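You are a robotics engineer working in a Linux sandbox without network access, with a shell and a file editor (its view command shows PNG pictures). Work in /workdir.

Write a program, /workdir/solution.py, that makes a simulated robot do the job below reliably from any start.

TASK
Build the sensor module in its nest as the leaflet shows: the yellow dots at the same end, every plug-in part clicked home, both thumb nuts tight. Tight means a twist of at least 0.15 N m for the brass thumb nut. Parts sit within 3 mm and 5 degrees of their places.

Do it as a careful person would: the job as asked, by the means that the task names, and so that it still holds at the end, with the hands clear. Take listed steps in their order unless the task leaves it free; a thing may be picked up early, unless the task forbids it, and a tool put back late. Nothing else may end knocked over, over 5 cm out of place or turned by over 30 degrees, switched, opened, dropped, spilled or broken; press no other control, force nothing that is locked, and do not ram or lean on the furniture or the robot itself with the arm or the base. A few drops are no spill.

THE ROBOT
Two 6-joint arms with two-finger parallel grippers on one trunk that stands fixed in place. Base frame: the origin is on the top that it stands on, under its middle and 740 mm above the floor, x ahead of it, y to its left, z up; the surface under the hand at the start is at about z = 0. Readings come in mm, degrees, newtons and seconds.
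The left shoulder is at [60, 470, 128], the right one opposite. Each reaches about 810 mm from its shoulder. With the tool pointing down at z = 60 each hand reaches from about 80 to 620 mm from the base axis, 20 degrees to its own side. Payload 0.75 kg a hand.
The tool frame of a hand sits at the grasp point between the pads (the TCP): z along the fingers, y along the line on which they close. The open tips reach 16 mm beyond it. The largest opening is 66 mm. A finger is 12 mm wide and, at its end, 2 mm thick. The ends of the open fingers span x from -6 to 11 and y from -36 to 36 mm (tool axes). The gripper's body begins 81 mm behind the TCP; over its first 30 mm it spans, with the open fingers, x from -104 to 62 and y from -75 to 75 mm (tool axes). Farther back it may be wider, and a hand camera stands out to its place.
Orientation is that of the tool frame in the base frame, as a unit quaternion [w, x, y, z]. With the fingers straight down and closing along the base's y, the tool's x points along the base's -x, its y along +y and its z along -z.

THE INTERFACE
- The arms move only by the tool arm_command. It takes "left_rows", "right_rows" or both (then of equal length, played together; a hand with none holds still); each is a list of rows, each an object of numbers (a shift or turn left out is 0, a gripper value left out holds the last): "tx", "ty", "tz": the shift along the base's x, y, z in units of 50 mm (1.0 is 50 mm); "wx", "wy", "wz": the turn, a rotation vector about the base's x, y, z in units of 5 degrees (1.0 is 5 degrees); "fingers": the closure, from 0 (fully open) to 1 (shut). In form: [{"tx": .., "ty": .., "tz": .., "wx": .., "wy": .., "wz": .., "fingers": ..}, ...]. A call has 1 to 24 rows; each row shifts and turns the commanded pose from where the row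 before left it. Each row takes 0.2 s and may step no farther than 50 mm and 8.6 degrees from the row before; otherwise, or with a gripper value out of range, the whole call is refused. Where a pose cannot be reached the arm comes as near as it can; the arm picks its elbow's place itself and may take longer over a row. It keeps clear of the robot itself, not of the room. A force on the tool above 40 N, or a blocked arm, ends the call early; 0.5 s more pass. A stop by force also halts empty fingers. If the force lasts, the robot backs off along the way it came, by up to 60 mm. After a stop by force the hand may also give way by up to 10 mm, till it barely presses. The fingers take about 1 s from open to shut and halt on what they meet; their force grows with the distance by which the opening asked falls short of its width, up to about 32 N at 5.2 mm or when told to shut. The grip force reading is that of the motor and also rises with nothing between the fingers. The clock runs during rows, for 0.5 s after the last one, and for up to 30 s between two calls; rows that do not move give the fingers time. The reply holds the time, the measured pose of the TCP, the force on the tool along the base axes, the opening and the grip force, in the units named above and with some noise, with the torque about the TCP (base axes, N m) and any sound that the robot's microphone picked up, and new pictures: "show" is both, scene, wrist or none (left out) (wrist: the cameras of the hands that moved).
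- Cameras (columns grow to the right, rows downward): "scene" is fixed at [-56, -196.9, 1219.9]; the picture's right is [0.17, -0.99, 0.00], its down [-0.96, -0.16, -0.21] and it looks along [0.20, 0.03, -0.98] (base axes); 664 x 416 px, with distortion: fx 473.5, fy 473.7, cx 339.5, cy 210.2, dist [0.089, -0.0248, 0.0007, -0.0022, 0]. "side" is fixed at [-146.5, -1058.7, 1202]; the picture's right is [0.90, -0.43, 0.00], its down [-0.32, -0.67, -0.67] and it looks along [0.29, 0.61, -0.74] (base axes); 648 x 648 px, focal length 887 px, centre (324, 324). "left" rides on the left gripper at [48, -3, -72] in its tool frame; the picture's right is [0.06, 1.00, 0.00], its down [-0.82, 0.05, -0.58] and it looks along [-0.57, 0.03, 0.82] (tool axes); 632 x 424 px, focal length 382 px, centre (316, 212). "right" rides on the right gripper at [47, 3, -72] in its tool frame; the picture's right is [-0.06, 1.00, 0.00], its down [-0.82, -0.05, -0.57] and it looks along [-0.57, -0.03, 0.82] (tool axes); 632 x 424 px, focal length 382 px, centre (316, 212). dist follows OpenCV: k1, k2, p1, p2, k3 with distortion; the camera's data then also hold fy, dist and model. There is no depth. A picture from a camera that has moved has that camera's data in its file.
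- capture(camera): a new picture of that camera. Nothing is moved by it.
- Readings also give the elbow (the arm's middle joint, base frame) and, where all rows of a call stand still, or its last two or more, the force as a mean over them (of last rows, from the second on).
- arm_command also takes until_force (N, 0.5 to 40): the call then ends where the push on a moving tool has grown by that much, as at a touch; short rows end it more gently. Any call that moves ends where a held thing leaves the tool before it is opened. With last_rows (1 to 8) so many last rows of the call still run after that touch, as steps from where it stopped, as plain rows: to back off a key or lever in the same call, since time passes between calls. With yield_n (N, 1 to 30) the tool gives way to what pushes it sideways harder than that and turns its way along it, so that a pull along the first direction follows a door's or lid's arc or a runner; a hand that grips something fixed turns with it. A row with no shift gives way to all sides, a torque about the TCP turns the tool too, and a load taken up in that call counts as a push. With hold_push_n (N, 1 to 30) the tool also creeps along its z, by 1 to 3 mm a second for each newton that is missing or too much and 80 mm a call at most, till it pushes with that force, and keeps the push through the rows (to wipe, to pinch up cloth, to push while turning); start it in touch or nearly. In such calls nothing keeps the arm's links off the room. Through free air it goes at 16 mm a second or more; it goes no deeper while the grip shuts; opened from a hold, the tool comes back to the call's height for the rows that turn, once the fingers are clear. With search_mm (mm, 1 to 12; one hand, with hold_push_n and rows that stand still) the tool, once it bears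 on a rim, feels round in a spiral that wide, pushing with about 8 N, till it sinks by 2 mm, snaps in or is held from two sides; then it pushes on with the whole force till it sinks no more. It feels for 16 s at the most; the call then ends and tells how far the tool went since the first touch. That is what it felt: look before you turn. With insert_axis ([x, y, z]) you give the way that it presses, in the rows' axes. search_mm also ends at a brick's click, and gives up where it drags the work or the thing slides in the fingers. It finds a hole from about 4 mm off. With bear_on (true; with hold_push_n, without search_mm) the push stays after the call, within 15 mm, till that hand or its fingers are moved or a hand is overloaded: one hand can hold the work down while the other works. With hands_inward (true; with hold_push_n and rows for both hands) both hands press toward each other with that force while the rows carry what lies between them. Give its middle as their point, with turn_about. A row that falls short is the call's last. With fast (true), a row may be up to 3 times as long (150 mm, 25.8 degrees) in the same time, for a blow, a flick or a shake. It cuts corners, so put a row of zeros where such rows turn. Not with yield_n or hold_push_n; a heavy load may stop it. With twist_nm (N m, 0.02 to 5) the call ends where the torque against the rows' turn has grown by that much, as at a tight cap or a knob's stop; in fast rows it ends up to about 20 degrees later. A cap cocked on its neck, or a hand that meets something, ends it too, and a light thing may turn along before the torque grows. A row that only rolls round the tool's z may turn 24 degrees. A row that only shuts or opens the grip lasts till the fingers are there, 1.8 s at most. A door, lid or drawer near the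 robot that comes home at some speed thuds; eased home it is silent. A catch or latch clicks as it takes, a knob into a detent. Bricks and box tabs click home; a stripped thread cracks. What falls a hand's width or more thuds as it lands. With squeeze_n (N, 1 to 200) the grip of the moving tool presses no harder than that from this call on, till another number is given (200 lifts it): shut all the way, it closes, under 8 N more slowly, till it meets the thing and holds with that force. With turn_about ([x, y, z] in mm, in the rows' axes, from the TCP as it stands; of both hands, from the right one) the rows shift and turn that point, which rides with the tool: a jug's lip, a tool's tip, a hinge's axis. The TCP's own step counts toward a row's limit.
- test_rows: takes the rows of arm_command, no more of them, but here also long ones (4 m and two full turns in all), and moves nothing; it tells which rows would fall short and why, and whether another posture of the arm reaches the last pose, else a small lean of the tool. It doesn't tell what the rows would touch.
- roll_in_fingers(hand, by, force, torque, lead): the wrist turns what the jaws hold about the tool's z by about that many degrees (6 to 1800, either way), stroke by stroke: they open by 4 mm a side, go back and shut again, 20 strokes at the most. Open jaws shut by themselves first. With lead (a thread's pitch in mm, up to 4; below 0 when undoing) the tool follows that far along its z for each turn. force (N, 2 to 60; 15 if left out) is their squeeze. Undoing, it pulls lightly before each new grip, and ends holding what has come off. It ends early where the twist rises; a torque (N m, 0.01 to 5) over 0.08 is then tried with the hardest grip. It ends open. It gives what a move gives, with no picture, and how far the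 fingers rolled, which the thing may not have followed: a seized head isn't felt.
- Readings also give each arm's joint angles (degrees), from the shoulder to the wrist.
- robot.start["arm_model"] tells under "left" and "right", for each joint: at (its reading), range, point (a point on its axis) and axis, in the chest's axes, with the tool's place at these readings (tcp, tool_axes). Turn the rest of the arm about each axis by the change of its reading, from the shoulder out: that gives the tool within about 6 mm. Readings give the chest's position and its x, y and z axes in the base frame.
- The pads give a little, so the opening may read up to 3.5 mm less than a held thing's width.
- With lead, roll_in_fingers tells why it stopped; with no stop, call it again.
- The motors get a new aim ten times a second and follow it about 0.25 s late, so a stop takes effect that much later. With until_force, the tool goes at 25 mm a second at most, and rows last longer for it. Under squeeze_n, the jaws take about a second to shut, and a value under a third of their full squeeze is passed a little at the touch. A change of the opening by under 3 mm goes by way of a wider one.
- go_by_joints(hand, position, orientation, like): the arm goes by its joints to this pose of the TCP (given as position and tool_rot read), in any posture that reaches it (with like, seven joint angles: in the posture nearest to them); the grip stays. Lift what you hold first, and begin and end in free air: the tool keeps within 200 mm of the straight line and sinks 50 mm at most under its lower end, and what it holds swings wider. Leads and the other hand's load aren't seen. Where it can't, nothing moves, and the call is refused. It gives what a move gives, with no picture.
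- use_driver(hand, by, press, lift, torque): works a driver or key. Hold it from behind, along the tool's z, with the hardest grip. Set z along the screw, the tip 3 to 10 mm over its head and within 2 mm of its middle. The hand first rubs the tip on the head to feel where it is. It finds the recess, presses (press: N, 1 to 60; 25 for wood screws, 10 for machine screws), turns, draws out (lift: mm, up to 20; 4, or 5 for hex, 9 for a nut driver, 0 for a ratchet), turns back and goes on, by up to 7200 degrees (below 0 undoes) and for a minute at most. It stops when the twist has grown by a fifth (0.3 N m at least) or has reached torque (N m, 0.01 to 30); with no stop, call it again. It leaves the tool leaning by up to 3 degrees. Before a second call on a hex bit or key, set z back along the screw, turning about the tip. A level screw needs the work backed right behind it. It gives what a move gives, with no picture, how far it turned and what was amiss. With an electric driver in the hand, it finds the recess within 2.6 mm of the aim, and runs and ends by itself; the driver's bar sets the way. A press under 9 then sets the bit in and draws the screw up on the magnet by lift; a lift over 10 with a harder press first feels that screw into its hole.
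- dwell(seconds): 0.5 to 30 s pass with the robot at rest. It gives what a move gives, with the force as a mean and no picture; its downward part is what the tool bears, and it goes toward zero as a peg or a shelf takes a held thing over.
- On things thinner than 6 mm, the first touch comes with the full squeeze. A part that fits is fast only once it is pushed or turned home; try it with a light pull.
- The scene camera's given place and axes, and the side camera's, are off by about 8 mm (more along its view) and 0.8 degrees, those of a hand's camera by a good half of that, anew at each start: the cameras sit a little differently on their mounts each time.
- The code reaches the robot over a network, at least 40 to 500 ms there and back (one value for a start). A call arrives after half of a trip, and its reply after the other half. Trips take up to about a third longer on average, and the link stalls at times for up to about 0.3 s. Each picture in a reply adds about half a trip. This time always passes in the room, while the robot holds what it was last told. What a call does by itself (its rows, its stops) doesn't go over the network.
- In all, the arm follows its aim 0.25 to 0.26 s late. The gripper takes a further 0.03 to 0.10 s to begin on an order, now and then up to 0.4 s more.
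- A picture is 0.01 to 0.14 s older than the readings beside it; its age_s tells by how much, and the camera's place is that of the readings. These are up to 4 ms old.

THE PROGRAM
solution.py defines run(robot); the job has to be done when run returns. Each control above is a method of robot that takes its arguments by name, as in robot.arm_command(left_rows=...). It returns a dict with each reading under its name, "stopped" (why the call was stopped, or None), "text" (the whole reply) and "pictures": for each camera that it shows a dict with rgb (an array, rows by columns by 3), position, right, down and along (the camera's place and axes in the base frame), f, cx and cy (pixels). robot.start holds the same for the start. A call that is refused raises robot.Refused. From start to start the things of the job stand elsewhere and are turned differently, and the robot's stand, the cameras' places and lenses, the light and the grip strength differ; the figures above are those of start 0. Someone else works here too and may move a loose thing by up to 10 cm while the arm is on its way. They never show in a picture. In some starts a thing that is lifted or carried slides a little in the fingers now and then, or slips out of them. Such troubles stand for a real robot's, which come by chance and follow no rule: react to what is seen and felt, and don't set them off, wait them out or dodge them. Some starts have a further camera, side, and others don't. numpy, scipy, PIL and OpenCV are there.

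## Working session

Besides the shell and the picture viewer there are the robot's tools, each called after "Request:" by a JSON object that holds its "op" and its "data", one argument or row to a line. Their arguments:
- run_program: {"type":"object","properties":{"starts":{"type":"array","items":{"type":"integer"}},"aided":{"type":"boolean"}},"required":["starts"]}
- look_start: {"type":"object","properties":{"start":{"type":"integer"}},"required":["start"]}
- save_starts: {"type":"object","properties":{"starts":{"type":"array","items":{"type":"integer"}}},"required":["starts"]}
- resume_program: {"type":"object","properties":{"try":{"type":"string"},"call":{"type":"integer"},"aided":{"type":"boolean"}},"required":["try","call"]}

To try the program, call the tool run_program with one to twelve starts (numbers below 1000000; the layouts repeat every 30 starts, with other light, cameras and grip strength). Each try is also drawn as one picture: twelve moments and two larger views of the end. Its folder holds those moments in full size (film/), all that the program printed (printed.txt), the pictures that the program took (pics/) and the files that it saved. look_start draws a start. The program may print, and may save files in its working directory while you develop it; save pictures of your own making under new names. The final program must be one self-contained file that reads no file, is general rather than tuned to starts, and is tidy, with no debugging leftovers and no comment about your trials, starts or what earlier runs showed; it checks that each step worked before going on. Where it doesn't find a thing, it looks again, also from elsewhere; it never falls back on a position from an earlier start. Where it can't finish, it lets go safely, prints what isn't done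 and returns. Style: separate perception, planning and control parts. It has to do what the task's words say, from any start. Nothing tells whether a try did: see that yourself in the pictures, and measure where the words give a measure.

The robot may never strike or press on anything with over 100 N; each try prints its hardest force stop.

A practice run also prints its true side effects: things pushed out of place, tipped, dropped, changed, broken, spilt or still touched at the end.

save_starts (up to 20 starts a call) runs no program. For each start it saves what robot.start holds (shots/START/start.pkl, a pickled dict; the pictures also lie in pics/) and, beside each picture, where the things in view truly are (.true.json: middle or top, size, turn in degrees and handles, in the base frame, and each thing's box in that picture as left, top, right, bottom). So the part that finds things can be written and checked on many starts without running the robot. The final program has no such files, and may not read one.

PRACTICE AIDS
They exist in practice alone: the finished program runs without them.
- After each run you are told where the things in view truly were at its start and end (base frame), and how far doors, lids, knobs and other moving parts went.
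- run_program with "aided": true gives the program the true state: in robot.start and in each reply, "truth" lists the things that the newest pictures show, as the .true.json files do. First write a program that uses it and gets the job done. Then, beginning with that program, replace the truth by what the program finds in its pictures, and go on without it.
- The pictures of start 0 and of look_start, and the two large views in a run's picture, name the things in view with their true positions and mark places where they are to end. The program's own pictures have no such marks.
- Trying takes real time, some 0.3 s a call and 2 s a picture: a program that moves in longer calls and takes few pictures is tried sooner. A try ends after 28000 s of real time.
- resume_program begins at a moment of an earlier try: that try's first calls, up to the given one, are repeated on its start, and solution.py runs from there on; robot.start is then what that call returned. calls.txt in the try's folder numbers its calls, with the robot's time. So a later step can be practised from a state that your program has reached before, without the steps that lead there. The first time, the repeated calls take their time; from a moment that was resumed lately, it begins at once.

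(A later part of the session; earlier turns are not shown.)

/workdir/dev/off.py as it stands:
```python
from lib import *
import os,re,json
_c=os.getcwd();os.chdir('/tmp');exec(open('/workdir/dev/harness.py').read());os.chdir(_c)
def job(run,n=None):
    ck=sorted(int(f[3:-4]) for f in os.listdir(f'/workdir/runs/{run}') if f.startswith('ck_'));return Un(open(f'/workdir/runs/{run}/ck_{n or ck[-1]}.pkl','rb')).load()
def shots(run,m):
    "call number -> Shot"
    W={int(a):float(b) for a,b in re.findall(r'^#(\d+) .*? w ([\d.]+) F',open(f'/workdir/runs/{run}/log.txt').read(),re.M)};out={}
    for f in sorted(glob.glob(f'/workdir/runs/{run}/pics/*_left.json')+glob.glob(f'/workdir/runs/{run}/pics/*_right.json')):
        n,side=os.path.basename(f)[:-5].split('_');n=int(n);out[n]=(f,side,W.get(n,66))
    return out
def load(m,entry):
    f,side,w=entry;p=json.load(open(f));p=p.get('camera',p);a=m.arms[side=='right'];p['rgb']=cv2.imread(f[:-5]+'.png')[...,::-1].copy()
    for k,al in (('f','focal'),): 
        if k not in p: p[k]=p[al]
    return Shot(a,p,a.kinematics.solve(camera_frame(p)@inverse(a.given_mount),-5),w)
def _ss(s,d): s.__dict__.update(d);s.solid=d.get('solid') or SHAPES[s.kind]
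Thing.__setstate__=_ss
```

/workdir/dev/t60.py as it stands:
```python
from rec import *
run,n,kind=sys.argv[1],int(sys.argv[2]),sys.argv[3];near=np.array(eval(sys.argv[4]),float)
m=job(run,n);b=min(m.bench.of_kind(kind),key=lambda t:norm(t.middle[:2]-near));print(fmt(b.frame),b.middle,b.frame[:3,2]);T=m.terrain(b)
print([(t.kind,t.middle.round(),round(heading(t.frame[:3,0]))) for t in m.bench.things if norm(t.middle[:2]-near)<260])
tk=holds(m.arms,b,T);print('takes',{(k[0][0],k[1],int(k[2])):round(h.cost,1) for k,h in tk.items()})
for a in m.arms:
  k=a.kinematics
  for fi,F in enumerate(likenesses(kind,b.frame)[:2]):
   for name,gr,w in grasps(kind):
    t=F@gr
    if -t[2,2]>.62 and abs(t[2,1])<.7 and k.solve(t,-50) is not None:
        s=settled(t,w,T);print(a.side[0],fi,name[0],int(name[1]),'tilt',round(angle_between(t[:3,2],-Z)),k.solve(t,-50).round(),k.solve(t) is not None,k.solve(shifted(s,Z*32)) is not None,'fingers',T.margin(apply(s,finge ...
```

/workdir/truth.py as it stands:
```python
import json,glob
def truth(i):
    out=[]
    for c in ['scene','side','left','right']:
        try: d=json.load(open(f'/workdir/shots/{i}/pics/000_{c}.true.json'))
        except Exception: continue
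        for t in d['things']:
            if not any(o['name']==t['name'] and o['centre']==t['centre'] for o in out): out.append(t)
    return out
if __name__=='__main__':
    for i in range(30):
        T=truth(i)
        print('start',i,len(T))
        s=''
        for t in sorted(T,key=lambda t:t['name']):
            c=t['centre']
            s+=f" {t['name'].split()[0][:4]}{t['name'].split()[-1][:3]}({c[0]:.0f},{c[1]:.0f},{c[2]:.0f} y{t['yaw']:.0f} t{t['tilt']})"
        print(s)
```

```bash
cd /workdir && cat dev/spy.py dev/harness.py dev/rec.py dev/lg.py
```

```text
def true(job,kind,near):
    T=[t for t in job.robot.last.get('truth',[]) if kind.split()[0] in t['name'] and 'rest' not in t['name'] and 'kit' not in t['name']]
    if T: t=min(T,key=lambda t:norm(np.array(t['centre'])-near));say('  TRUE',t['centre'],'tilt',t['tilt'],'yaw',t['yaw'],t['foot_top_z'])
import resource
T0=time.time();JOB=[None];LIMIT=[4];TILT=[0];SOFT=[0]
def _spy():
    g=globals();ft=g['fit_thing']
    def note(tag,view,thing,f,others,pv):
        d=difference(inverse(pv)@f.frame@inverse(thing.frame)@pv,np.eye(4));name=snap(view,[Thing(thing.kind,f.frame)],tag+'_'+thing.kind,[o for o in others if o is not thing])
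        say('  fit',tag,thing.kind,f'sup{f.support:.2f} n{f.count}',d.round(1),name)
        pickle.dump(dict(n=JOB[0].robot.n,frame=view.frame,thing=(thing.kind,thing.frame,thing.light),others=[(o.kind,o.frame) for o in others if o is not thing],result=f.frame,pivot=pv),open('shots/'+name[:4]+'.fit','wb'))
    def fit_thing(view,thing,spread,others=(),pivot=None,reaches=(12,6,4)):
        f=ft(view,thing,spread,others,pivot,reaches);caller=sys._getframe(1).f_code.co_name
        if caller=='fit_base': caller='sight' if spread[2]==1 else 'rise'
        if caller not in('identify','locate','refit','fit_in_hand'): note(caller,view,thing,f,others,pose(thing.middle) if pivot is None else pivot)
        if caller=='confirm': true(JOB[0],thing.kind,thing.middle)
        return f
    g['fit_thing']=fit_thing;rf=g['refit'];ih=g['fit_in_hand']
    def refit(view,thing,others):
        f=rf(view,thing,others);note('refit',view,thing,f,others,pose(thing.middle));return f
    def fit_in_hand(shot,thing,others):
        f=ih(shot,thing,others);note('hand',shot.view() if thing.kind in LARGE else shot.grip_view(),thing,f,others,shot.tool@pose(PAD));return f
    fo=Imprint.follow
    def follow(s,shot):
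        M,l=fo(s,shot);d=difference(inverse(pose(PAD))@M@pose(PAD),np.eye(4));say(f'  follow l{l:.2f}',*([] if norm(d)<.01 else ['MOVED' if norm(d)>1.2 else '',d[[0,2,4]].round(1)]));return M,l
    Imprint.follow=follow;li=g['lean_in_socket']
    def lean_in_socket(view,thing,others):
        a=li(view,thing,others);say(f'  LEAN {a:.1f}');true(JOB[0],thing.kind,thing.middle);return a
    g['lean_in_socket']=lean_in_socket
    g['refit']=refit;g['fit_in_hand']=fit_in_hand;st=Arm.step
    def step(s,target,*a,**k): st(s,target,*a,**k);say('     miss',difference(s.tool,target))
    Arm.step=step;pm=g['plan_move'];tr=Arm.trace;HOME=[np.eye(4)]
    def trace(s,stations,**k): tr(s,stations,**k);say('     miss',difference(s.tool,HOME[0]),'H')
    Arm.trace=trace;en=Fitter.enter
    def enter(s,arm,home,seat):
        if TILT[0] and seat.on=='board': pv=s.bench.built_in('board').frame@seat.frame;TILT[0]*=-1;home=pv@pose(rotation=turn(Y*TILT[0]))@inverse(pv)@home
        HOME[0]=home;r=en(s,arm,home,seat);say('  ENTER',r,difference(arm.tool,home)[:3].round(1));return r
    Fitter.enter=enter;pr=Fitter.press;ca=Fitter.caught
    def press(s,arm,home):
        if SOFT[0] and sys._getframe(1).f_code.co_name=='put_in': say('  (press skipped)');return
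        HOME[0]=home;pr(s,arm,home)
    def caught(s,*a): r=ca(s,*a);say('  CAUGHT',r);return r
    Fitter.press=press;Fitter.caught=caught
    def plan_move(*a,**k):
        t=time.process_time();m=pm(*a,**k);say('  plan',m.take.key[0],*map(int,m.take.key[1:]),'final' if m.final else fmt(m.goal),f'cost{m.take.cost:.1f}+{m.give.cost:.1f} open{m.take.opening:.0f},{m.give.opening:.0f} tilt{angle_between(m.take.tool[:3,2],-Z):.0f},{angle_between(m.give.tool[:3,2],-Z):.0f} cpu{time.process_time()-t:.1f}');return m
    g['plan_move']=plan_move;fi=Job.fill;fd=Job.find;ins=Job.inspect;rc=Job.recover
    def fill(s,seat): JOB[0]=s;checkpoint(s,seat.kind);say('=====',seat.kind,f"t{s.robot.last['clock']:.0f} cpu{time.process_time():.0f} real{time.time()-T0:.0f} rss{resource.getrusage(0).ru_maxrss>>10}");NS[1]=0;fi(s,seat)
    def inspect(s,thing):
        r=ins(s,thing);a=s.active
        name=snap(a.shot().view(),[t for t in s.bench.loose if t.kind!='tray' and norm(t.middle-thing.middle)<200],'inspect_'+thing.kind)
        say('  inspected',thing.kind,r and (fmt(r.frame),round(r.doubt,2)),'was',thing.middle.round(),name);true(s,thing.kind,thing.middle);return r
    NS=[0,0]
    def recover(s,seat):
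        say('SETBACK',sys.exc_info()[1]);NS[0]+=1;NS[1]+=1
        rc(s,seat)
        if NS[0]>LIMIT[0]: raise RuntimeError('too many setbacks')
        if NS[1]>=3: raise LookupError('skip')
    Job.fill=fill;Job.inspect=inspect;Job.recover=recover
_spy()
# ---- development harness (not part of the final program)
import pickle,time,os,sys,traceback
np.set_printoptions(suppress=True,linewidth=200,precision=2)
LOG=open('log.txt','w')
def say(*a): print(*a,file=LOG,flush=True)
class Tap:
    def __init__(s,robot,n=0): s._r=robot;s.start=robot.start;s.Refused=robot.Refused;s.n=n;s.last=robot.start
    def __getstate__(s): return {'n':s.n}
    def __setstate__(s,d): s.__dict__.update(d)
    def __getattr__(s,n):
        if n.startswith('_'): raise AttributeError(n)
        f=getattr(s._r,n)
        def g(**k):
            s.n+=1;o=f(**k);s.last=o;side=k.get('hand') or k.get('camera') or ('left' if 'left_rows' in k else 'right')
            if side not in('left','right'): side='left'
            rows=k.get(side+'_rows',[]);extra=' '.join(l for l in o['text'].split('\n') if l and not any(l.startswith(p) for p in('left joints allow','right joints allow','clock','left_','right_','chest','Pict','pict','truth')))[:260]
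            say(f"#{s.n} t{o['clock']:.1f} {n[:6]} {side[0]} r{len(rows)}",{a:b for a,b in k.items() if a not in('left_rows','right_rows','show','hand','position','orientation','like','camera')} or '',np.array(o[side+'_position']).round(1),'w',o[side+'_width'],'F',np.array(o[side+'_contact_force']).round(0),*(['Mz',o[side+'_moment'][2]] if abs(o[side+'_moment'][2])>0 and len(rows)>20 and 'fingers' in rows[0] and len(rows[0])==1 else []),o['stopped'] or '',extra)
            if o.get('pictures'):
                os.makedirs('shots',exist_ok=True);pickle.dump({**o,'pictures':{c:{**p,'rgb':cv2.imencode('.png',p['rgb'])[1]} for c,p in o['pictures'].items()}},open(f'shots/{s.n}.pkl','wb'))
            return o
        return g
NPIC=[0]
def snap(view,things,tag,others=()):
    im=cv2.resize(np.ascontiguousarray(view.rgb.clip(0,255).astype(np.uint8)[...,::-1]),None,fx=2,fy=2,interpolation=cv2.INTER_CUBIC)
    for k,t in enumerate(things):
        for u,v in (outline(view,t,[o for o in list(others)+list(things) if o is not t]).pixels+.5)*2-.5: cv2.circle(im,(int(round(u*4)),int(round(v*4))),5,[(255,0,255),(0,255,255),(0,0,255)][k%3],-1,cv2.LINE_AA,2)
    NPIC[0]+=1;name=f'v{NPIC[0]:03d}_{tag}.jpg'.replace(' ','_');cv2.imwrite(name,np.ascontiguousarray(im[::-1,::-1]),[1,85]);return name
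def fmt(F): return f"{F[:3,3].round(1)} tilt{angle_between(F[:3,2],Z):.1f} yaw{heading(F[:3,0]):.1f}"
class Pk(pickle.Pickler):
    def persistent_id(s,o): return o.__name__ if isinstance(o,type) and globals().get(o.__name__) is o and o.__module__==Tap.__module__ else None
class Un(pickle.Unpickler):
    def persistent_load(s,n): return globals()[n]
def checkpoint(job,tag):
    Pk(open(f'ck_{job.robot.n}.pkl','wb')).dump(job);say('CHECKPOINT',job.robot.n,tag)
def restore(robot,path):
    job=Un(open(path,'rb')).load();tap=job.robot;tap._r=robot;tap.start=tap.last=robot.start;tap.Refused=robot.Refused;return job
from off import *
_J={}
def J(run):
    if run not in _J: _J[run]=job(run)
    return _J[run]
def records(run,tag,kind=''):
    "fit records of a run: (name, rec)"
    out=[]
    for f in sorted(glob.glob(f'/workdir/runs/{run}/v*_{tag}_{kind}*.jpg')):
        p=f'/workdir/runs/{run}/shots/'+os.path.basename(f)[:4]+'.fit'
        if os.path.exists(p): r=pickle.load(open(p,'rb'));r['run']=run;r['name']=os.path.basename(f)[:4];out.append(r)
    return out
def reply(run,n):
    while not os.path.exists(f'/workdir/runs/{run}/shots/{n}.pkl'): n-=1
    o=pickle.load(open(f'/workdir/runs/{run}/shots/{n}.pkl','rb'))
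    for p in o['pictures'].values(): p['rgb']=cv2.imdecode(p['rgb'],1)
    return o
def shot_of(run,n):
    o=reply(run,n);side=list(o['pictures'])[0];a=J(run).arms[side=='right'];a.take(o);s=a.shot();s.truth=o.get('truth',[]);return s
def parts(r):
    s=shot_of(r['run'],r['n']);k,F,l=r['thing'];return s,Thing(k,F,light=l),[Thing(a,b) for a,b in r['others']]
def over(view,things,others=(),box=(190,165,440,415),z=2):
    im=cv2.resize(np.ascontiguousarray(view.rgb.clip(0,255).astype(np.uint8)[...,::-1]),None,fx=z,fy=z,interpolation=cv2.INTER_CUBIC)
    for k,t in enumerate(things):
        for u,v in (outline(view,t,others).pixels+.5)*z-.5: cv2.circle(im,(int(round(u*4)),int(round(v*4))),4,[(255,0,255),(0,255,255),(0,0,255)][k%3],-1,cv2.LINE_AA,2)
    im=im[::-1,::-1]
    return np.ascontiguousarray(im if box is None else im[int(box[1]*z):int(box[3]*z),int(box[0]*z):int(box[2]*z)])
def sheet(ims,cols,path='/tmp/m.png',labels=None):
    ims=[i.copy() for i in ims]
    for i,l in zip(ims,labels or []): cv2.putText(i,l,(3,14),0,.45,(0,255,255),1,cv2.LINE_AA)
    ims+= [np.zeros_like(ims[0])]*(-len(ims)%cols)
    cv2.imwrite(path,np.vstack([np.hstack(ims[i:i+cols]) for i in range(0,len(ims),cols)]))
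import sys,re
# lg.py run from_regex nlines [skip-th match]
L=open(f'/workdir/runs/{sys.argv[1]}/log.txt').read().split('\n');idx=[i for i,l in enumerate(L) if re.search(sys.argv[2],l)];i=idx[int(sys.argv[4]) if len(sys.argv)>4 else 0];out=[]
for l in L[i:]:
    l=re.sub(r'\s+',' ',l).replace('np.int64','').replace('arm_co ','').replace('[ ','[').replace(' ]',']').strip()
    if l.startswith('miss') and out: out[-1]+=' m'+' '.join(f'{float(x):.1f}' for x in l[6:-1].split()[:3]);continue
    if l.startswith(('File','~','^')) or not l: continue
    out.append(re.sub(r' v(\d+)_\S+jpg',r' v\1',l)[:230])
print('\n'.join(out[:int(sys.argv[3])]))
```

```bash
cd /workdir && sed -n 471,488p runs/034_start46/log.txt | cut -c1-200; cd dev; python3 t60.py 034_start46 224 fuse "[359,354]" 2>&1 | cut -c1-250; ls ../runs/034_start46 | grep inspect_fuse
```

```text
===== fuse t441 cpu44 real728 rss304
#222 t444.3 arm_co l r13  [378.6 328.5 142.6] w 66.0 F [ 2. -1. -7.]  
  fit inspect tray sup0.60 n493 [ 0.9 -1.   0.4 -0.1  0.  -0.3] v063_inspect_tray.jpg
  inspected fuse ('[360.1 342.9   4.4] tilt89.8 yaw92.5', 0.24) was [365. 352.   4.] v064_inspect_fuse.jpg
  TRUE [358.0, 354.0, 9.0] tilt 95 yaw -173.0 [0.0, 19.0]
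SETBACK no grasp brings the fuse to its place
#223 t448.0 arm_co l r2  [376.2 331.7 142.4] w 66.0 F [12. -6.  2.]  
  fit inspect tray sup0.60 n489 [ 0.2 -0.   0.4 -0.1  0.  -0. ] v065_inspect_tray.jpg
  inspected fuse ('[360.4 342.7   4.4] tilt89.8 yaw91.5', 0.23) was [362. 355.   4.] v066_inspect_fuse.jpg
  TRUE [358.0, 354.0, 9.0] tilt 95 yaw -173.0 [0.0, 19.0]
SETBACK no grasp brings the fuse to its place
#224 t451.6 arm_co l r2  [375.2 332.  142.5] w 66.0 F [ 2.  1. -6.]  
  fit inspect tray sup0.60 n488 [-0.3 -0.2  0.4 -0.1  0.   0. ] v067_inspect_tray.jpg
  inspected fuse ('[360.3 342.6   4.3] tilt89.8 yaw94.2', 0.23) was [363. 355.   4.] v068_inspect_fuse.jpg
  TRUE [358.0, 354.0, 9.0] tilt 95 yaw -173.0 [0.0, 19.0]
SETBACK no grasp brings the fuse to its place
SKIP fuse skip
CHECKPOINT 224 plug
[360.3 342.6   4.3] tilt89.8 yaw94.2 [362.4  354.91   4.38] [0.17 0.99 0.  ]
[('tray', array([250., 341.,   8.]), 7), ('nut', array([512., 272.,   8.]), 0), ('nut', array([428., 243.,   8.]), 0), ('plug', array([301., 401.,  19.]), 117), ('plug', array([315., 349.,  19.]), 131), ('fuse', array([362., 355.,   4.]), 94)]
takes {}
l 0 0 -48 tilt 42 [ -5.  17. 125.  47.  61.  42.] True True fingers 11 body 16 lift 11.5
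l 0 0 -42 tilt 48 [ -8.  20. 124.  51.  65.  37.] True True fingers 11 body -1 lift 11.5
l 0 0 222 tilt 48 [ 44.  26. 113. -39.  77. 146.] True True fingers 4 body 16 lift 11.5
l 0 0 240 tilt 30 [ 37.  16. 118. -30.  64. 135.] True True fingers 4 body 16 lift 11.3
l 0 0 250 tilt 20 [ 32.  12. 121. -22.  57. 126.] True True fingers 4 body 16 lift 10.9
l 0 0 260 tilt 10 [ 26.   9. 123. -13.  51. 114.] True True fingers 4 body 16 lift 10.3
l 0 0 270 tilt 0 [ 19.   8. 124.  -0.  48. 100.] True True fingers 4 body 16 lift 9.5
l 0 0 280 tilt 10 [ 13.   8. 125.  14.  47.  84.] True True fingers 7 body 16 lift 10.3
l 0 0 290 tilt 20 [  7.   9. 126.  27.  49.  68.] True True fingers 7 body 16 lift 10.9
l 0 0 300 tilt 30 [  1.  12. 126.  38.  54.  55.] True True fingers 11 body 16 lift 11.3
l 0 0 228 tilt 42 [ 41.  22. 115. -37.  72. 143.] True True fingers 2 body 16 lift 11.5
l 0 0 234 tilt 36 [ 39.  19. 116. -34.  68. 139.] True True fingers 2 body 16 lift 11.4
l 0 0 306 tilt 36 [ -2.  15. 126.  43.  57.  48.] True True fingers 11 body 16 lift 11.4
l 0 2 132 tilt 48 [  31.    1.  157. -146.   29.  164.] False False fingers 0 body 11 lift 7.9
l 0 2 150 tilt 30 [ 26.  -2. 146. -48.  11.  61.] False True fingers 0 body 16 lift 9.1
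l 0 2 160 tilt 20 [ 24.  -0. 139. -13.  23.  25.] True True fingers 16 body 16 lift 10.9
l 0 2 170 tilt 10 [ 22.   4. 131.  -4.  36.  15.] True True fingers 16 body 16 lift 10.3
l 0 2 180 tilt 0 [ 21.   9. 123.  -0.  48.  11.] True True fingers 16 body 16 lift 9.6
l 0 2 190 tilt 10 [ 20.  15. 115.   2.  60.   9.] True True fingers 2 body 16 lift 8.6
l 0 2 200 tilt 20 [ 19.  21. 107.   3.  72.   8.] True True fingers 2 body 16 lift 8.7
l 0 2 210 tilt 30 [ 18.  28. 100.   4.  83.   7.] True True fingers 0 body 16 lift 8.1
l 0 2 138 tilt 42 [  29.   -2.  154. -134.   18.  150.] False True fingers 2 body 11 lift 9.8
l 0 2 144 tilt 36 [  27.   -3.  150. -102.   11.  116.] False True fingers 0 body 16 lift 9.4
l 0 2 216 tilt 36 [18. 32. 95.  5. 89.  7.] True True fingers 0 body 16 lift 7.7
l 0 2 222 tilt 42 [17. 36. 90.  5. 95.  6.] True True fingers 0 body 16 lift 7.2
l 0 2 228 tilt 48 [ 17.  40.  86.   6. 102.   6.] True True fingers 0 body -1 lift 6.7
l 0 3 132 tilt 48 [  17.   39.   88.    6.  102. -174.] True True fingers 0 body 16 lift 6.7
l 0 3 150 tilt 30 [  18.   26.  101.    4.   82. -173.] True True fingers 0 body 16 lift 8.1
l 0 3 160 tilt 20 [  19.   20.  109.    3.   71. -172.] True True fingers 2 body 16 lift 8.7
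l 0 3 170 tilt 10 [  20.   13.  117.    2.   60. -171.] True True fingers 2 body 16 lift 8.6
l 0 3 180 tilt 0 [  21.    8.  125.   -0.   48. -169.] True True fingers 16 body 16 lift 9.6
l 0 3 190 tilt 10 [  23.    3.  133.   -4.   35. -164.] True True fingers 16 body 16 lift 10.3
l 0 3 200 tilt 20 [  24.   -1.  140.  -14.   22. -154.] True True fingers 11 body 16 lift 10.9
l 0 3 210 tilt 30 [  26.   -3.  148.  -54.   10. -112.] False True fingers 0 body 16 lift 9.3
l 0 3 138 tilt 42 [  18.   34.   92.    5.   95. -174.] True True fingers 0 body 16 lift 7.2
l 0 3 144 tilt 36 [  18.   30.   97.    5.   89. -173.] True True fingers 0 body 16 lift 7.7
l 0 3 216 tilt 36 [  28.   -2.  152. -109.   11.  -56.] False True fingers 0 body 16 lift 9.7
l 0 3 222 tilt 42 [  30.   -1.  155. -137.   20.  -26.] False True fingers 2 body -1 lift 10.1
l 0 3 228 tilt 48 [  31.    2.  158. -147.   31.  -14.] False False fingers -1 body -1 lift 8.8
l 1 0 42 tilt 48 [  -7.   19.  125.   51.   65. -142.] True True fingers 11 body 16 lift 11.5
l 1 0 60 tilt 30 [   2.   11.  126.   38.   54. -124.] True True fingers 11 body 16 lift 11.3
l 1 0 70 tilt 20 [   8.    9.  126.   27.   49. -110.] True True fingers 7 body 16 lift 10.9
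l 1 0 80 tilt 10 [ 14.   8. 125.  13.  47. -95.] True True fingers 4 body 16 lift 10.3
l 1 0 90 tilt 0 [ 21.   8. 124.  -0.  48. -79.] True True fingers 4 body 16 lift 9.5
l 1 0 100 tilt 10 [ 27.  10. 122. -12.  51. -65.] True True fingers 4 body 16 lift 10.3
l 1 0 110 tilt 20 [ 33.  13. 120. -22.  57. -53.] True True fingers 4 body 16 lift 10.9
l 1 0 120 tilt 30 [ 37.  17. 118. -30.  64. -44.] True True fingers 4 body 16 lift 11.3
l 1 0 48 tilt 42 [  -4.   16.  125.   48.   61. -137.] True True fingers 11 body 16 lift 11.5
l 1 0 54 tilt 36 [  -1.   14.  126.   43.   57. -131.] True True fingers 11 body 16 lift 11.4
l 1 0 126 tilt 36 [ 40.  20. 116. -33.  68. -40.] True True fingers 4 body 16 lift 11.4
l 1 0 132 tilt 42 [ 42.  23. 114. -36.  72. -37.] True True fingers 2 body 16 lift 11.5
l 1 0 138 tilt 48 [ 44.  27. 112. -39.  77. -34.] True True fingers 4 body -1 lift 11.5
l 1 2 -48 tilt 48 [  31.    1.  157. -146.   29.  164.] False False fingers 0 body 11 lift 7.9
l 1 2 -30 tilt 30 [ 26.  -2. 146. -48.  11.  61.] False True fingers 0 body 16 lift 9.1
l 1 2 -20 tilt 20 [ 24.  -0. 139. -13.  23.  25.] True True fingers 16 body 16 lift 10.9
l 1 2 -10 tilt 10 [ 22.   4. 131.  -4.  36.  15.] True True fingers 16 body 16 lift 10.3
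l 1 2 0 tilt 0 [ 21.   9. 123.  -0.  48.  11.] True True fingers 16 body 16 lift 9.6
l 1 2 10 tilt 10 [ 20.  15. 115.   2.  60.   9.] True True fingers 2 body 16 lift 8.6
l 1 2 20 tilt 20 [ 19.  21. 107.   3.  72.   8.] True True fingers 2 body 16 lift 8.7
l 1 2 30 tilt 30 [ 18.  28. 100.   4.  83.   7.] True True fingers 0 body 16 lift 8.1
l 1 2 -42 tilt 42 [  29.   -2.  154. -134.   18.  150.] False True fingers 2 body 11 lift 9.8
l 1 2 -36 tilt 36 [  27.   -3.  150. -102.   11.  116.] False True fingers 0 body 16 lift 9.4
l 1 2 36 tilt 36 [18. 32. 95.  5. 89.  7.] True True fingers 0 body 16 lift 7.7
l 1 2 42 tilt 42 [17. 36. 90.  5. 95.  6.] True True fingers 0 body 16 lift 7.2
l 1 2 48 tilt 48 [ 17.  40.  86.   6. 102.   6.] True True fingers 0 body -1 lift 6.7
l 1 3 -48 tilt 48 [  17.   39.   88.    6.  102. -174.] True True fingers 0 body 16 lift 6.7
l 1 3 -30 tilt 30 [  18.   26.  101.    4.   82. -173.] True True fingers 0 body 16 lift 8.1
l 1 3 -20 tilt 20 [  19.   20.  109.    3.   71. -172.] True True fingers 2 body 16 lift 8.7
l 1 3 -10 tilt 10 [  20.   13.  117.    2.   60. -171.] True True fingers 2 body 16 lift 8.6
l 1 3 0 tilt 0 [  21.    8.  125.   -0.   48. -169.] True True fingers 16 body 16 lift 9.6
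l 1 3 10 tilt 10 [  23.    3.  133.   -4.   35. -164.] True True fingers 16 body 16 lift 10.3
l 1 3 20 tilt 20 [  24.   -1.  140.  -14.   22. -154.] True True fingers 11 body 16 lift 10.9
l 1 3 30 tilt 30 [  26.   -3.  148.  -54.   10. -112.] False True fingers 0 body 16 lift 9.3
l 1 3 -42 tilt 42 [  18.   34.   92.    5.   95. -174.] True True fingers 0 body 16 lift 7.2
l 1 3 -36 tilt 36 [  18.   30.   97.    5.   89. -173.] True True fingers 0 body 16 lift 7.7
l 1 3 36 tilt 36 [  28.   -2.  152. -109.   11.  -56.] False True fingers 0 body 16 lift 9.7
l 1 3 42 tilt 42 [  30.   -1.  155. -137.   20.  -26.] False True fingers 2 body -1 lift 10.1
l 1 3 48 tilt 48 [  31.    2.  158. -147.   31.  -14.] False False fingers -1 body -1 lift 8.8
v057_inspect_fuse.jpg
v064_inspect_fuse.jpg
v066_inspect_fuse.jpg
v068_inspect_fuse.jpg
```

View /workdir/runs/034_start46/v068_inspect_fuse.jpg

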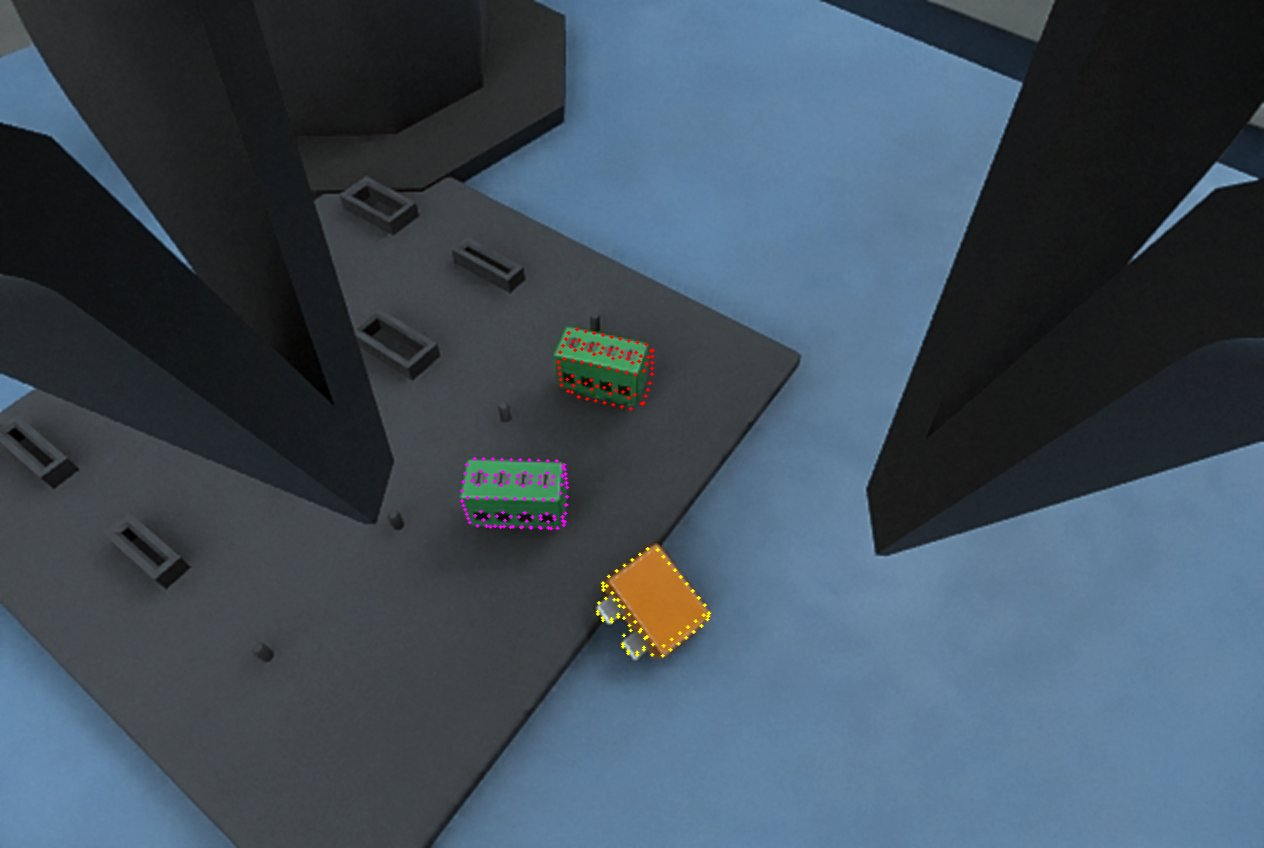

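```bash
cd /workdir && sed -n 1,151p src/b2_models.py; python3 -c "
from truth import truth
for t in truth(16):
  if 'fuse' in t['name'] or 'tray' in t['name']: print(t)
"; grep -n "inspected fuse" -A2 runs/030_start16/log.txt | cut -c1-200
```

```text
# =============================================================================
# Shapes: the things of the job. The module's x runs from the yellow dot to the far end
# =============================================================================

PLATE_TOP = 6.0
HOUSING_TOP = PLATE_TOP + 22.0
POST_TOP, STUD_TOP = HOUSING_TOP + 21.5, HOUSING_TOP + 19.6
POSTS = [(x, y) for x in (-83.0, 83.0) for y in (-15.0, 15.0)]
STUDS = (-132.5, 132.5)
SPACER_HEIGHT, PCB, SOCKET_TOP, NOSE = 14.0, 1.6, 8.6, 6.0
EAR, THREAD_TOP, NUT_SEAT = 3.0, HOUSING_TOP + 11.0, HOUSING_TOP + 5.0
TRAY_TOP, HOLDER_TOP = 8.0, 15.0

BLACK, SLATE, STEEL, WHITE = (40, 40, 42), (64, 64, 66), (170, 170, 172), (212, 212, 207)
HOUSING_GREY, DOT, GREEN, BRASS = (140, 152, 152), (220, 182, 36), (60, 160, 90), (170, 135, 40)
SMOKY = (115, 130, 132)
CARD_COLOURS = {"red card": (185, 50, 45), "blue card": (45, 85, 190), "yellow card": (218, 178, 36)}

# kind, place along the board, outer size and colour
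SOCKETS = [("plug", -66.5, 13.8, 29.5, (40, 130, 65)), ("fuse", -47.5, 8.4, 24.7, (50, 50, 52)),
           ("fuse", -28.5, 8.4, 24.7, (50, 50, 52)), ("relay", -9.5, 15.0, 29.0, (195, 195, 190)),
           ("red card", 9.5, 8.9, 28.8, (180, 45, 42)), ("blue card", 28.5, 8.9, 28.8, (45, 85, 185)),
           ("yellow card", 47.5, 8.9, 28.8, (210, 170, 30)), ("plug", 66.5, 13.8, 29.5, (40, 130, 65))]
# place on the tray and outer size
HOLDERS = [(0, 0, 28.8, 8.9), (0, 50, 24.7, 8.4), (0, 100, 28.8, 8.9), (0, 150, 29.5, 14.0),
           (60, 0, 24.7, 8.4), (60, 50, 29.5, 14.5), (60, 100, 29.5, 14.5), (60, 150, 28.8, 8.9)]


def plate_shape():
    pieces = [box(350, 99.5, 0, PLATE_TOP, (200, 200, 203), gloss=True)]
    for end in (-1, 1):
        pieces.append(box(11, 29.4, PLATE_TOP, PLATE_TOP + 10, BLACK, end * 154.3))
        for side in (-1, 1):
            pieces += [box(34.4, 11.7, PLATE_TOP, PLATE_TOP + 10, BLACK, end * 122.6, side * 27.8),
                       cylinder(7.5, PLATE_TOP, PLATE_TOP + 3, BLACK, end * 165.1, side * 40)]
    return Solid(pieces)


def housing_shape():
    top = HOUSING_TOP
    pieces = [box(194.4, 56.6, PLATE_TOP, top, HOUSING_GREY), box(296, 41.2, PLATE_TOP, top - 0.01, HOUSING_GREY),
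              box(194.4, 56.5, top, top + 0.05, (55, 55, 55)), box(189, 51.1, top, top + 0.1, HOUSING_GREY),
              cylinder(14.7, top, top + 0.05, DOT, -111.1)]
    pieces += [cylinder(3.9, top, POST_TOP, (75, 85, 90), x, y) for x, y in POSTS]
    pieces += [cylinder(5.8, top, STUD_TOP, (70, 75, 80), x, gloss=True) for x in STUDS]
    pieces += [box(17, 17, top - 19, top - 3, STEEL, x, -37.5, gloss=True, traced=False) for x in (46, 77)]
    return Solid(pieces)


def board_shape():
    pieces = [box(180, 45.8, 0, PCB, (40, 90, 52), gloss=True), cylinder(12.4, PCB, PCB + 0.05, DOT, -82.3)]
    pieces += [cylinder(5.2, PCB, PCB + 0.05, (90, 110, 130), x, y) for x, y in POSTS]
    return Solid(pieces + [box(length, width, PCB, SOCKET_TOP, colour, x) for _, x, length, width, colour in SOCKETS])


def hood_pieces():
    return [box(194.2, 57.4, 0, 53.6, SMOKY, gloss=True), box(191.4, 54.6, 53.6, 55, SMOKY, gloss=True),
            *(box(22.6, 16.3, 55, 55.05, WHITE, x) for x in (-81.9, 81.9))]


def cover_shape():
    ears = box(296.5, 40.3, 0, EAR, (108, 128, 142), gloss=True)
    return Solid(hood_pieces() + [ears] + [cylinder(7.5, EAR, EAR + 0.05, BENCH, x) for x in STUDS])


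def module_shape():
    """The housing with the cover on it."""
    pieces = [box(194.2, 56.6, PLATE_TOP, HOUSING_TOP, SMOKY), box(296.3, 40.8, PLATE_TOP, HOUSING_TOP + EAR, SMOKY)]
    pieces += [cylinder(5.6, HOUSING_TOP, STUD_TOP, (200, 200, 205), x) for x in STUDS]
    return Solid(pieces + moved(hood_pieces(), Z * HOUSING_TOP))


def tray_shape():
    pieces = [box(209, 218.6, 0, TRAY_TOP, SLATE, 74.7, 75.3)]
    pieces += [cylinder(3.5, TRAY_TOP, 16, BLACK, 112, y) for y in (0, 50, 100, 150)]
    return Solid(pieces + [box(length, width, TRAY_TOP, HOLDER_TOP, SLATE, x, y) for x, y, length, width in HOLDERS])


def card_shape(colour):
    pieces = [box(6.7, 27.7, 25, 31, colour), box(3, 27.7, 6.5, 25, colour), box(3, 23, 0, 6.5, DOT, gloss=True)]
    for side in (-1, 1):
        pieces += [box(1.4, 10.3, 10.5, 20.7, BLACK, side * 2.2, side * 5.7),
                   box(1.8, 6.4, 12.4, 18.8, STEEL, side * 2.4, side * -7.2, gloss=True, traced=False)]
    return Solid(pieces)


def plug_shape():
    pieces = [box(13, 28, NOSE, 23, GREEN), box(7.2, 23.4, 0, NOSE, GREEN)]
    for y in (-9.6, -3.2, 3.2, 9.6):
        pieces += [cylinder(4.4, 23, 23.05, STEEL, 0, y, gloss=True), box(13.1, 4, 10, 15, (45, 50, 48), 0, y)]
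    return Solid(pieces)


def leaflet_shape():
    return Solid([box(15, 420, 0, 26 * step + 26, WHITE, 15 * step + 7.5) for step in range(10)]
                 + [box(40, 420, 0, 260, WHITE, 170)])


def bored(pieces, diameter, height, colour):
    return Solid(pieces + [cylinder(diameter, z - 0.05, z + 0.05, colour) for z in (0, height)])


SHAPES = {
    "plate": plate_shape(), "housing": housing_shape(), "nest": Solid(plate_shape().pieces + housing_shape().pieces),
    "board": board_shape(), "cover": cover_shape(), "module": module_shape(), "tray": tray_shape(),
    "plug": plug_shape(),
    "relay": Solid([box(13.9, 28, 9, 31, WHITE), box(13.9, 28, NOSE, 9, BLACK), box(8, 22.6, 0, NOSE, BLACK)]),
    "fuse": Solid([box(8.7, 26, NOSE, 25, (205, 115, 35))]
                  + [box(2, 6.2, 0, NOSE, STEEL, 0, y, gloss=True) for y in (-6.1, 6.1)]
                  + [box(2.3, 2.3, 25, 25.05, STEEL, 0, y, gloss=True) for y in (-6.1, 6.1)]),
    "nut": bored([cylinder(23.6, 6.5, 14.8, BRASS, gloss=True), cylinder(14, 0, 6.5, BRASS, gloss=True),
                  cylinder(21, 14.8, 16, BRASS, gloss=True, traced=False)], 6.6, 16, (30, 20, 10)),
    "spacer": bored([cylinder(12, 0, SPACER_HEIGHT, WHITE)], 4.5, SPACER_HEIGHT, (50, 55, 60)),
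    "leaflet": leaflet_shape(),
    "mast": Solid([cylinder(102, 0, 45, (150, 152, 155))] + [cylinder(size, 0, top, BLACK, traced=False)
                                                            for size, top in ((90, 60), (70, 100), (44, 1200))]),
    "arm base": Solid([cylinder(222, 0, 6, BLACK), cylinder(136, 0, 160, BLACK), box(130, 100, 0, 65, BLACK, -130)]),
    **{kind: card_shape(colour) for kind, colour in CARD_COLOURS.items()},
}


@dataclass(eq=False)
class Thing:
    kind: str
    frame: np.ndarray
    doubt: float = 0.0
    seen_from: float = np.inf
    light: float = 1.0
    solid: Solid = None

    def __post_init__(self):
        self.solid = self.solid or SHAPES[self.kind]

    @property
    def middle(self):
        return apply(self.frame, self.solid.middle)

    @property
    def corners(self):
        return apply(self.frame, self.solid.corners)

    def at(self, frame):
        return replace(self, frame=frame)

    def distance(self, points):
        return self.solid.distance(apply(inverse(self.frame), np.reshape(points, (-1, 3))))

    def covers(self, point):
        """Whether a point lies within the thing's outline, as seen along its own z."""
        local = apply(inverse(self.frame), point)[:2]
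        return bool(((local > self.solid.low[:2]) & (local < self.solid.high[:2])).all())
{'name': 'blade fuse', 'centre': [359.0, 354.0, 10.0], 'size': [9.0, 26.0, 25.0], 'yaw': -173.0, 'tilt': 94, 'foot_top_z': [0.0, 19.0], 'box': [246, 301, 257, 311]}
{'name': 'blade fuse', 'centre': [104.0, 62.0, 5.0], 'size': [9.0, 26.0, 25.0], 'yaw': 44.0, 'tilt': 90, 'foot_top_z': [0.0, 9.0], 'box': [356, 229, 366, 240]}
459:  inspected fuse ('[103.   52.8   4. ] tilt89.9 yaw73.9', 0.17) was [113.  62.   4.] v060_inspect_fuse.jpg
460-  TRUE [104.0, 62.0, 5.0] tilt 90 yaw 44.0 [0.0, 9.0]
461-  plan left 0 42 final cost4.1+3.8 open40,40 tilt48,42 cpu0.0
--
509:  inspected fuse ('[362.  344.    4.3] tilt90.0 yaw-80.7', 0.27) was [364. 353.   4.] v067_inspect_fuse.jpg
510-  TRUE [358.0, 355.0, 9.0] tilt 95 yaw -174.0 [0.0, 19.0]
511-SETBACK no grasp brings the fuse to its place
--
514:  inspected fuse ('[362.4 344.3   4.3] tilt90.0 yaw-48.2', 0.26) was [365. 356.   4.] v069_inspect_fuse.jpg
515-  TRUE [358.0, 355.0, 9.0] tilt 95 yaw -174.0 [0.0, 19.0]
516-  plan left 3 -48 [450.8 461.7   4.4] tilt90.0 yaw150.0 cost15.7+6.0 open32,39 tilt48,48 cpu2.4
```

```bash
cd /workdir && cat truth.py; python3 -c "
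from truth import truth
import numpy as np
for i in range(30):
  for t in truth(i):
    n=t['name']
    if any(k in n for k in ('fuse','card','plug','relay','spacer','nut')) and 'rest' not in n:
      h=t['foot_top_z'][1]-t['foot_top_z'][0]; s=t['size']
      if min(abs(h-x) for x in s)>2.2 or t['foot_top_z'][0] not in (0,8,9): print(i,n,t['centre'],t['size'],t['tilt'],t['foot_top_z'])
"; sed -n 1,215p src/c1_fit.py
```

```text
import json,glob
def truth(i):
    out=[]
    for c in ['scene','side','left','right']:
        try: d=json.load(open(f'/workdir/shots/{i}/pics/000_{c}.true.json'))
        except Exception: continue
        for t in d['things']:
            if not any(o['name']==t['name'] and o['centre']==t['centre'] for o in out): out.append(t)
    return out
if __name__=='__main__':
    for i in range(30):
        T=truth(i)
        print('start',i,len(T))
        s=''
        for t in sorted(T,key=lambda t:t['name']):
            c=t['centre']
            s+=f" {t['name'].split()[0][:4]}{t['name'].split()[-1][:3]}({c[0]:.0f},{c[1]:.0f},{c[2]:.0f} y{t['yaw']:.0f} t{t['tilt']})"
        print(s)
2 spacer [231.0, 113.0, 6.0] [12.0, 11.0, 14.0] 90 [-2.0, 14.0]
5 spacer [432.0, 390.0, 6.0] [12.0, 11.0, 14.0] 90 [-2.0, 14.0]
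7 brass thumb nut [440.0, 420.0, 12.0] [24.0, 24.0, 16.0] 90 [-3.0, 26.0]
10 terminal plug [320.0, 240.0, 20.0] [13.0, 28.0, 23.0] 9 [7.0, 32.0]
12 blade fuse [308.0, 322.0, 15.0] [9.0, 26.0, 25.0] 99 [8.0, 21.0]
14 brass thumb nut [439.0, 361.0, 12.0] [24.0, 24.0, 16.0] 90 [-3.0, 26.0]
16 blade fuse [359.0, 354.0, 10.0] [9.0, 26.0, 25.0] 94 [0.0, 19.0]
17 blade fuse [179.0, 222.0, 7.0] [9.0, 26.0, 25.0] 102 [0.0, 14.0]
19 brass thumb nut [348.0, 448.0, 11.0] [24.0, 24.0, 16.0] 53 [-6.0, 28.0]
21 blade fuse [322.0, 451.0, 7.0] [9.0, 26.0, 25.0] 101 [0.0, 14.0]
# =============================================================================
# Perception: fitting a solid's outline to the edges in a picture
# =============================================================================

class View:
    """A pinhole picture with the camera's pose; `hidden` marks what the fingers cover, `backdrop` where they are behind."""

    def __init__(self, rgb, frame, focal, centre):
        self.rgb, self.frame, self.focal = rgb, frame, focal
        self.centre = np.asarray(centre, float) - 0.5
        self.smooth = cv2.GaussianBlur(rgb.astype(np.float32), (0, 0), 0.7)
        self.hidden, self.backdrop = np.zeros((2, *rgb.shape[:2]), bool)

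    @property
    def eye(self):
        return self.frame[:3, 3]

    def depth(self, points):
        return (np.asarray(points, float) - self.eye) @ self.frame[:3, 2]

    def project(self, points):
        local = (np.asarray(points, float) - self.eye) @ self.frame[:3, :3]
        return local[..., :2] / np.maximum(local[..., 2:], 1.0) * self.focal + self.centre

    def rays(self, pixels):
        """The directions of sight, scaled to unit depth."""
        flat = (np.asarray(pixels, float) - self.centre) / self.focal
        return np.concatenate([flat, np.ones_like(flat[..., :1])], -1) @ self.frame[:3, :3].T

    def at_height(self, pixels, height):
        rays = self.rays(pixels)
        return self.eye + rays * ((height - self.eye[2]) / np.minimum(rays[..., 2:], -1e-3))

    def sees(self, pixels, border=3):
        rows, columns = self.hidden.shape
        u, v = np.moveaxis(np.round(pixels).astype(int), -1, 0)
        inside = (u >= border) & (u < columns - border) & (v >= border) & (v < rows - border)
        return inside & ~self.hidden[v.clip(0, rows - 1), u.clip(0, columns - 1)]

    def colours(self, pixels):
        maps = np.asarray(pixels, np.float32).reshape(-1, pixels.shape[-2], 2)
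        values = cv2.remap(self.smooth, maps, None, cv2.INTER_LINEAR, borderMode=cv2.BORDER_REPLICATE)
        return values.reshape(*pixels.shape[:-1], 3)


def cast(things, eye, rays):
    """Depth, shaded colour, gloss and thing number of what each ray meets first."""
    depth = np.full(len(rays), np.inf)
    colour = np.tile(np.array(BENCH, float), (len(rays), 1))
    gloss = np.zeros(len(rays), bool)
    owner = np.full(len(rays), -1)
    for number, thing in enumerate(things):
        solid, frame = thing.solid, thing.frame
        hit, piece, normal = solid.cast(apply(inverse(frame), eye), rays @ frame[:3, :3])
        nearer = hit < depth
        shade = thing.light * (0.6 + 0.4 * (normal[nearer] @ frame[2, :3]).clip(0, 1))
        depth[nearer], owner[nearer] = hit[nearer], number
        colour[nearer] = solid.colour[piece[nearer]] * shade[:, None]
        gloss[nearer] = solid.gloss[piece[nearer]]
    return depth, colour, gloss, owner


def contrast(after, before):
    """A colour step as brightness and (weighted) hue terms that don't depend on the lighting."""
    step = np.log((after + 20) / (before + 20))
    brightness = step.mean(-1, keepdims=True)
    return np.concatenate([brightness, 2.5 * (step - brightness)], -1)


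@dataclass
class Outline:
    """Points on a thing's visible edges, with the colour step expected across each."""
    points: np.ndarray
    pixels: np.ndarray
    normals: np.ndarray
    steps: np.ndarray
    gloss: np.ndarray
    pieces: np.ndarray


def image_normals(view, points, tangents):
    along = unit(view.project(points + 0.1 * tangents) - view.project(points))
    return along[:, ::-1] * [1, -1]


def outline(view, thing, others=(), spacing=5.0):
    """The edges of a thing that should show in the view, with the other things around it."""
    frame = thing.frame
    points, tangents, pieces = thing.solid.edges(apply(inverse(frame), view.eye), spacing / view.focal)
    world = apply(frame, points)
    pixels = view.project(world)
    keep = view.sees(pixels) & (view.depth(world) > 20)
    points, pieces, world, pixels = points[keep], pieces[keep], world[keep], pixels[keep]
    normals = image_normals(view, world, tangents[keep] @ frame[:3, :3].T)
    probes = np.concatenate([pixels, pixels + 1.5 * normals, pixels - 1.5 * normals])
    depth, colour, gloss, owner = cast([thing, *others], view.eye, view.rays(probes))
    behind = (owner != 0) & view.backdrop[tuple(np.round(probes).astype(int).T[::-1])]
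    colour[behind], gloss[behind] = FINGER, False
    colour, gloss = colour.reshape(3, -1, 3), gloss.reshape(3, -1)
    steps = contrast(colour[1], colour[2])
    gloss = gloss[1] | gloss[2]
    steps[gloss, 0] *= 0.3
    keep = (depth[:len(pixels)] > view.depth(world) - 0.3) & (np.linalg.norm(steps, axis=1) > 0.2)
    return Outline(points[keep], pixels[keep], normals[keep], steps[keep], gloss[keep], pieces[keep])


def edge_candidates(view, line, reach, count=4):
    """For each outline point, the offsets of the best matching edges across it and their quality."""
    offsets = np.arange(-reach - 3, reach + 4)
    tangents = line.normals[:, None, ::-1] * [-1, 1]
    across = line.pixels[:, None] + offsets[:, None] * line.normals[:, None]
    profile = sum(view.colours(across + aside * tangents) for aside in (-1.5, 0, 1.5)) / 3
    trust = np.ones_like(line.steps)
    trust[line.gloss, 0] = 0.3
    size = np.linalg.norm(line.steps, axis=1, keepdims=True)
    way = line.steps / size
    channel = way[:, :1] * trust[:, :1] / 3 + 2.5 * way[:, 1:]
    signal = np.einsum("nsc,nc->ns", profile, channel / (profile.mean(1) + 20))
    slope = signal[:, 2:] - signal[:, :-2]
    before, at, after = slope[:, 1:-3], slope[:, 2:-2], slope[:, 3:-1]
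    steps = contrast(profile[:, 5:-1], profile[:, 1:-5]) * trust[:, None]
    matched = np.einsum("nsc,nc->ns", steps, way).clip(0)
    quality = (matched / (0.6 * size)).clip(0, 1) * (matched / (np.linalg.norm(steps, axis=2) + 0.03)) ** 2
    quality *= (at >= before) & (at > after) & view.sees(across[:, 3:-3])
    quality *= np.sqrt((at / (at.max(1, keepdims=True) + 1e-6)).clip(0, 1) * 0.8 + 0.2)
    place = offsets[3:-3] + (0.5 * (before - after) / np.minimum(before - 2 * at + after, -1e-6)).clip(-1, 1)
    best = np.argsort(-quality, axis=1)[:, :count]
    return np.take_along_axis(place, best, 1), np.take_along_axis(quality, best, 1)


@dataclass
class Fit:
    """A fitted pose, the share of its outline that the picture confirms, and how well it is known."""
    frame: np.ndarray
    support: float = 0.0
    count: int = 0
    information: np.ndarray = field(default_factory=lambda: np.zeros((6, 6)))


def align(view, trace, frame, spread, pivot, reaches):
    """Moves a pose until the outline that `trace` gives for it lies on the picture's edges.

    `spread` tells how far the pose may be off, as shifts and turns in the frame `pivot`.
    """
    twist, prior = np.zeros(6), np.diag(1 / np.square(np.asarray(spread, float)))
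    local = inverse(pivot) @ frame
    fit = Fit(frame)
    for reach in reaches:
        line = trace(pivot @ twist_pose(twist) @ local, max(4.0, reach / 2))
        if len(line.points) < 8:
            return Fit(frame)
        places, quality = edge_candidates(view, line, reach)
        points = apply(local, line.points)

        def offsets(at):
            return ((view.project(apply(pivot @ twist_pose(at), points)) - line.pixels) * line.normals).sum(1)

        jacobian = np.stack([offsets(twist + 0.01 * axis) - offsets(twist) for axis in np.eye(6)], 1) / 0.01
        for width in np.geomspace(reach / 1.5, max(0.8, reach / 6), 7):
            misses = places - offsets(twist)[:, None]
            weights = quality ** 2 * np.exp(-0.5 * (misses / width) ** 2)
            weights /= weights.sum(1, keepdims=True) + 0.15
            weights /= 4 * max(width, 1.0) ** 2
            information = jacobian.T * weights.sum(1) @ jacobian
            twist = twist + np.linalg.solve(information + prior, jacobian.T @ (weights * misses).sum(1) - prior @ twist)
        near = np.exp(-0.5 * ((places - offsets(twist)[:, None]) / 1.3) ** 2)
        fit = Fit(pivot @ twist_pose(twist) @ local, float((quality * near).max(1).mean()), len(points), information)
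    return fit


def overlapping(view, thing, others, margin=15):
    """Those of the other things that show near a thing in the picture."""
    def bounds(of):
        pixels = view.project(of.corners)
        return pixels.min(0), pixels.max(0)

    low, high = bounds(thing)
    return [other for other, (begin, end) in ((other, bounds(other)) for other in others if other is not thing)
            if (begin < high + margin).all() and (end > low - margin).all()]


def fit_thing(view, thing, spread, others=(), pivot=None, reaches=(12, 6, 4)):
    others = overlapping(view, thing, others)
    return align(view, lambda at, spacing: outline(view, thing.at(at), others, spacing), thing.frame,
                 spread, pose(thing.middle) if pivot is None else pivot, reaches)


def search(view, line, reach, turns=(0,)):
    """The swing about the eye that brings an outline, up to `reach` pixels off, onto the picture."""
    if len(line.points) < 8:
        return np.eye(4)
    shrink = 3
    span = reach // shrink + 1
    small = cv2.resize(view.smooth, None, fx=1 / shrink, fy=1 / shrink, interpolation=cv2.INTER_AREA)
    small = contrast(cv2.GaussianBlur(small, (0, 0), 0.8), 0.0)
    slopes = 3 * np.concatenate(np.gradient(small, axis=(1, 0)), 2)
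    slopes[cv2.resize(view.hidden.astype(np.uint8), slopes.shape[1::-1]) > 0] = 0
    pad = 2 * span + 20
    slopes = np.pad(slopes, ((pad, pad), (pad, pad), (0, 0)))
    chosen = slice(None, None, len(line.points) // 250 + 1)
    steps = line.steps[chosen] / (line.steps[chosen] ** 2).sum(1, keepdims=True)
    middle = line.pixels.mean(0)
    best = -1.0, np.zeros(2), 0.0
    for angle in turns:
        spin = turn(Z * angle)[:2, :2]
        cells = np.round(((line.pixels[chosen] - middle) @ spin.T + middle - 1) / shrink).astype(int) + pad
        score = np.zeros((2 * span + 1, 2 * span + 1), np.float32)
        for (u, v), normal, step in zip(cells, line.normals[chosen] @ spin.T, steps):
            window = slopes[v - span:v + span + 1, u - span:u + span + 1]
            if window.shape[:2] == score.shape:
                score += (window @ np.outer(normal, step).ravel().astype(np.float32)).clip(0, 0.7)
        if score.max() > best[0]:
            best = score.max(), (np.array(np.unravel_index(score.argmax(), score.shape))[::-1] - span) * shrink, angle
    was, now = unit(view.rays(middle)), unit(view.rays(middle + best[1]))
    return pose(view.eye, swing(was, now) @ turn(was * best[2])) @ pose(-view.eye)
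```

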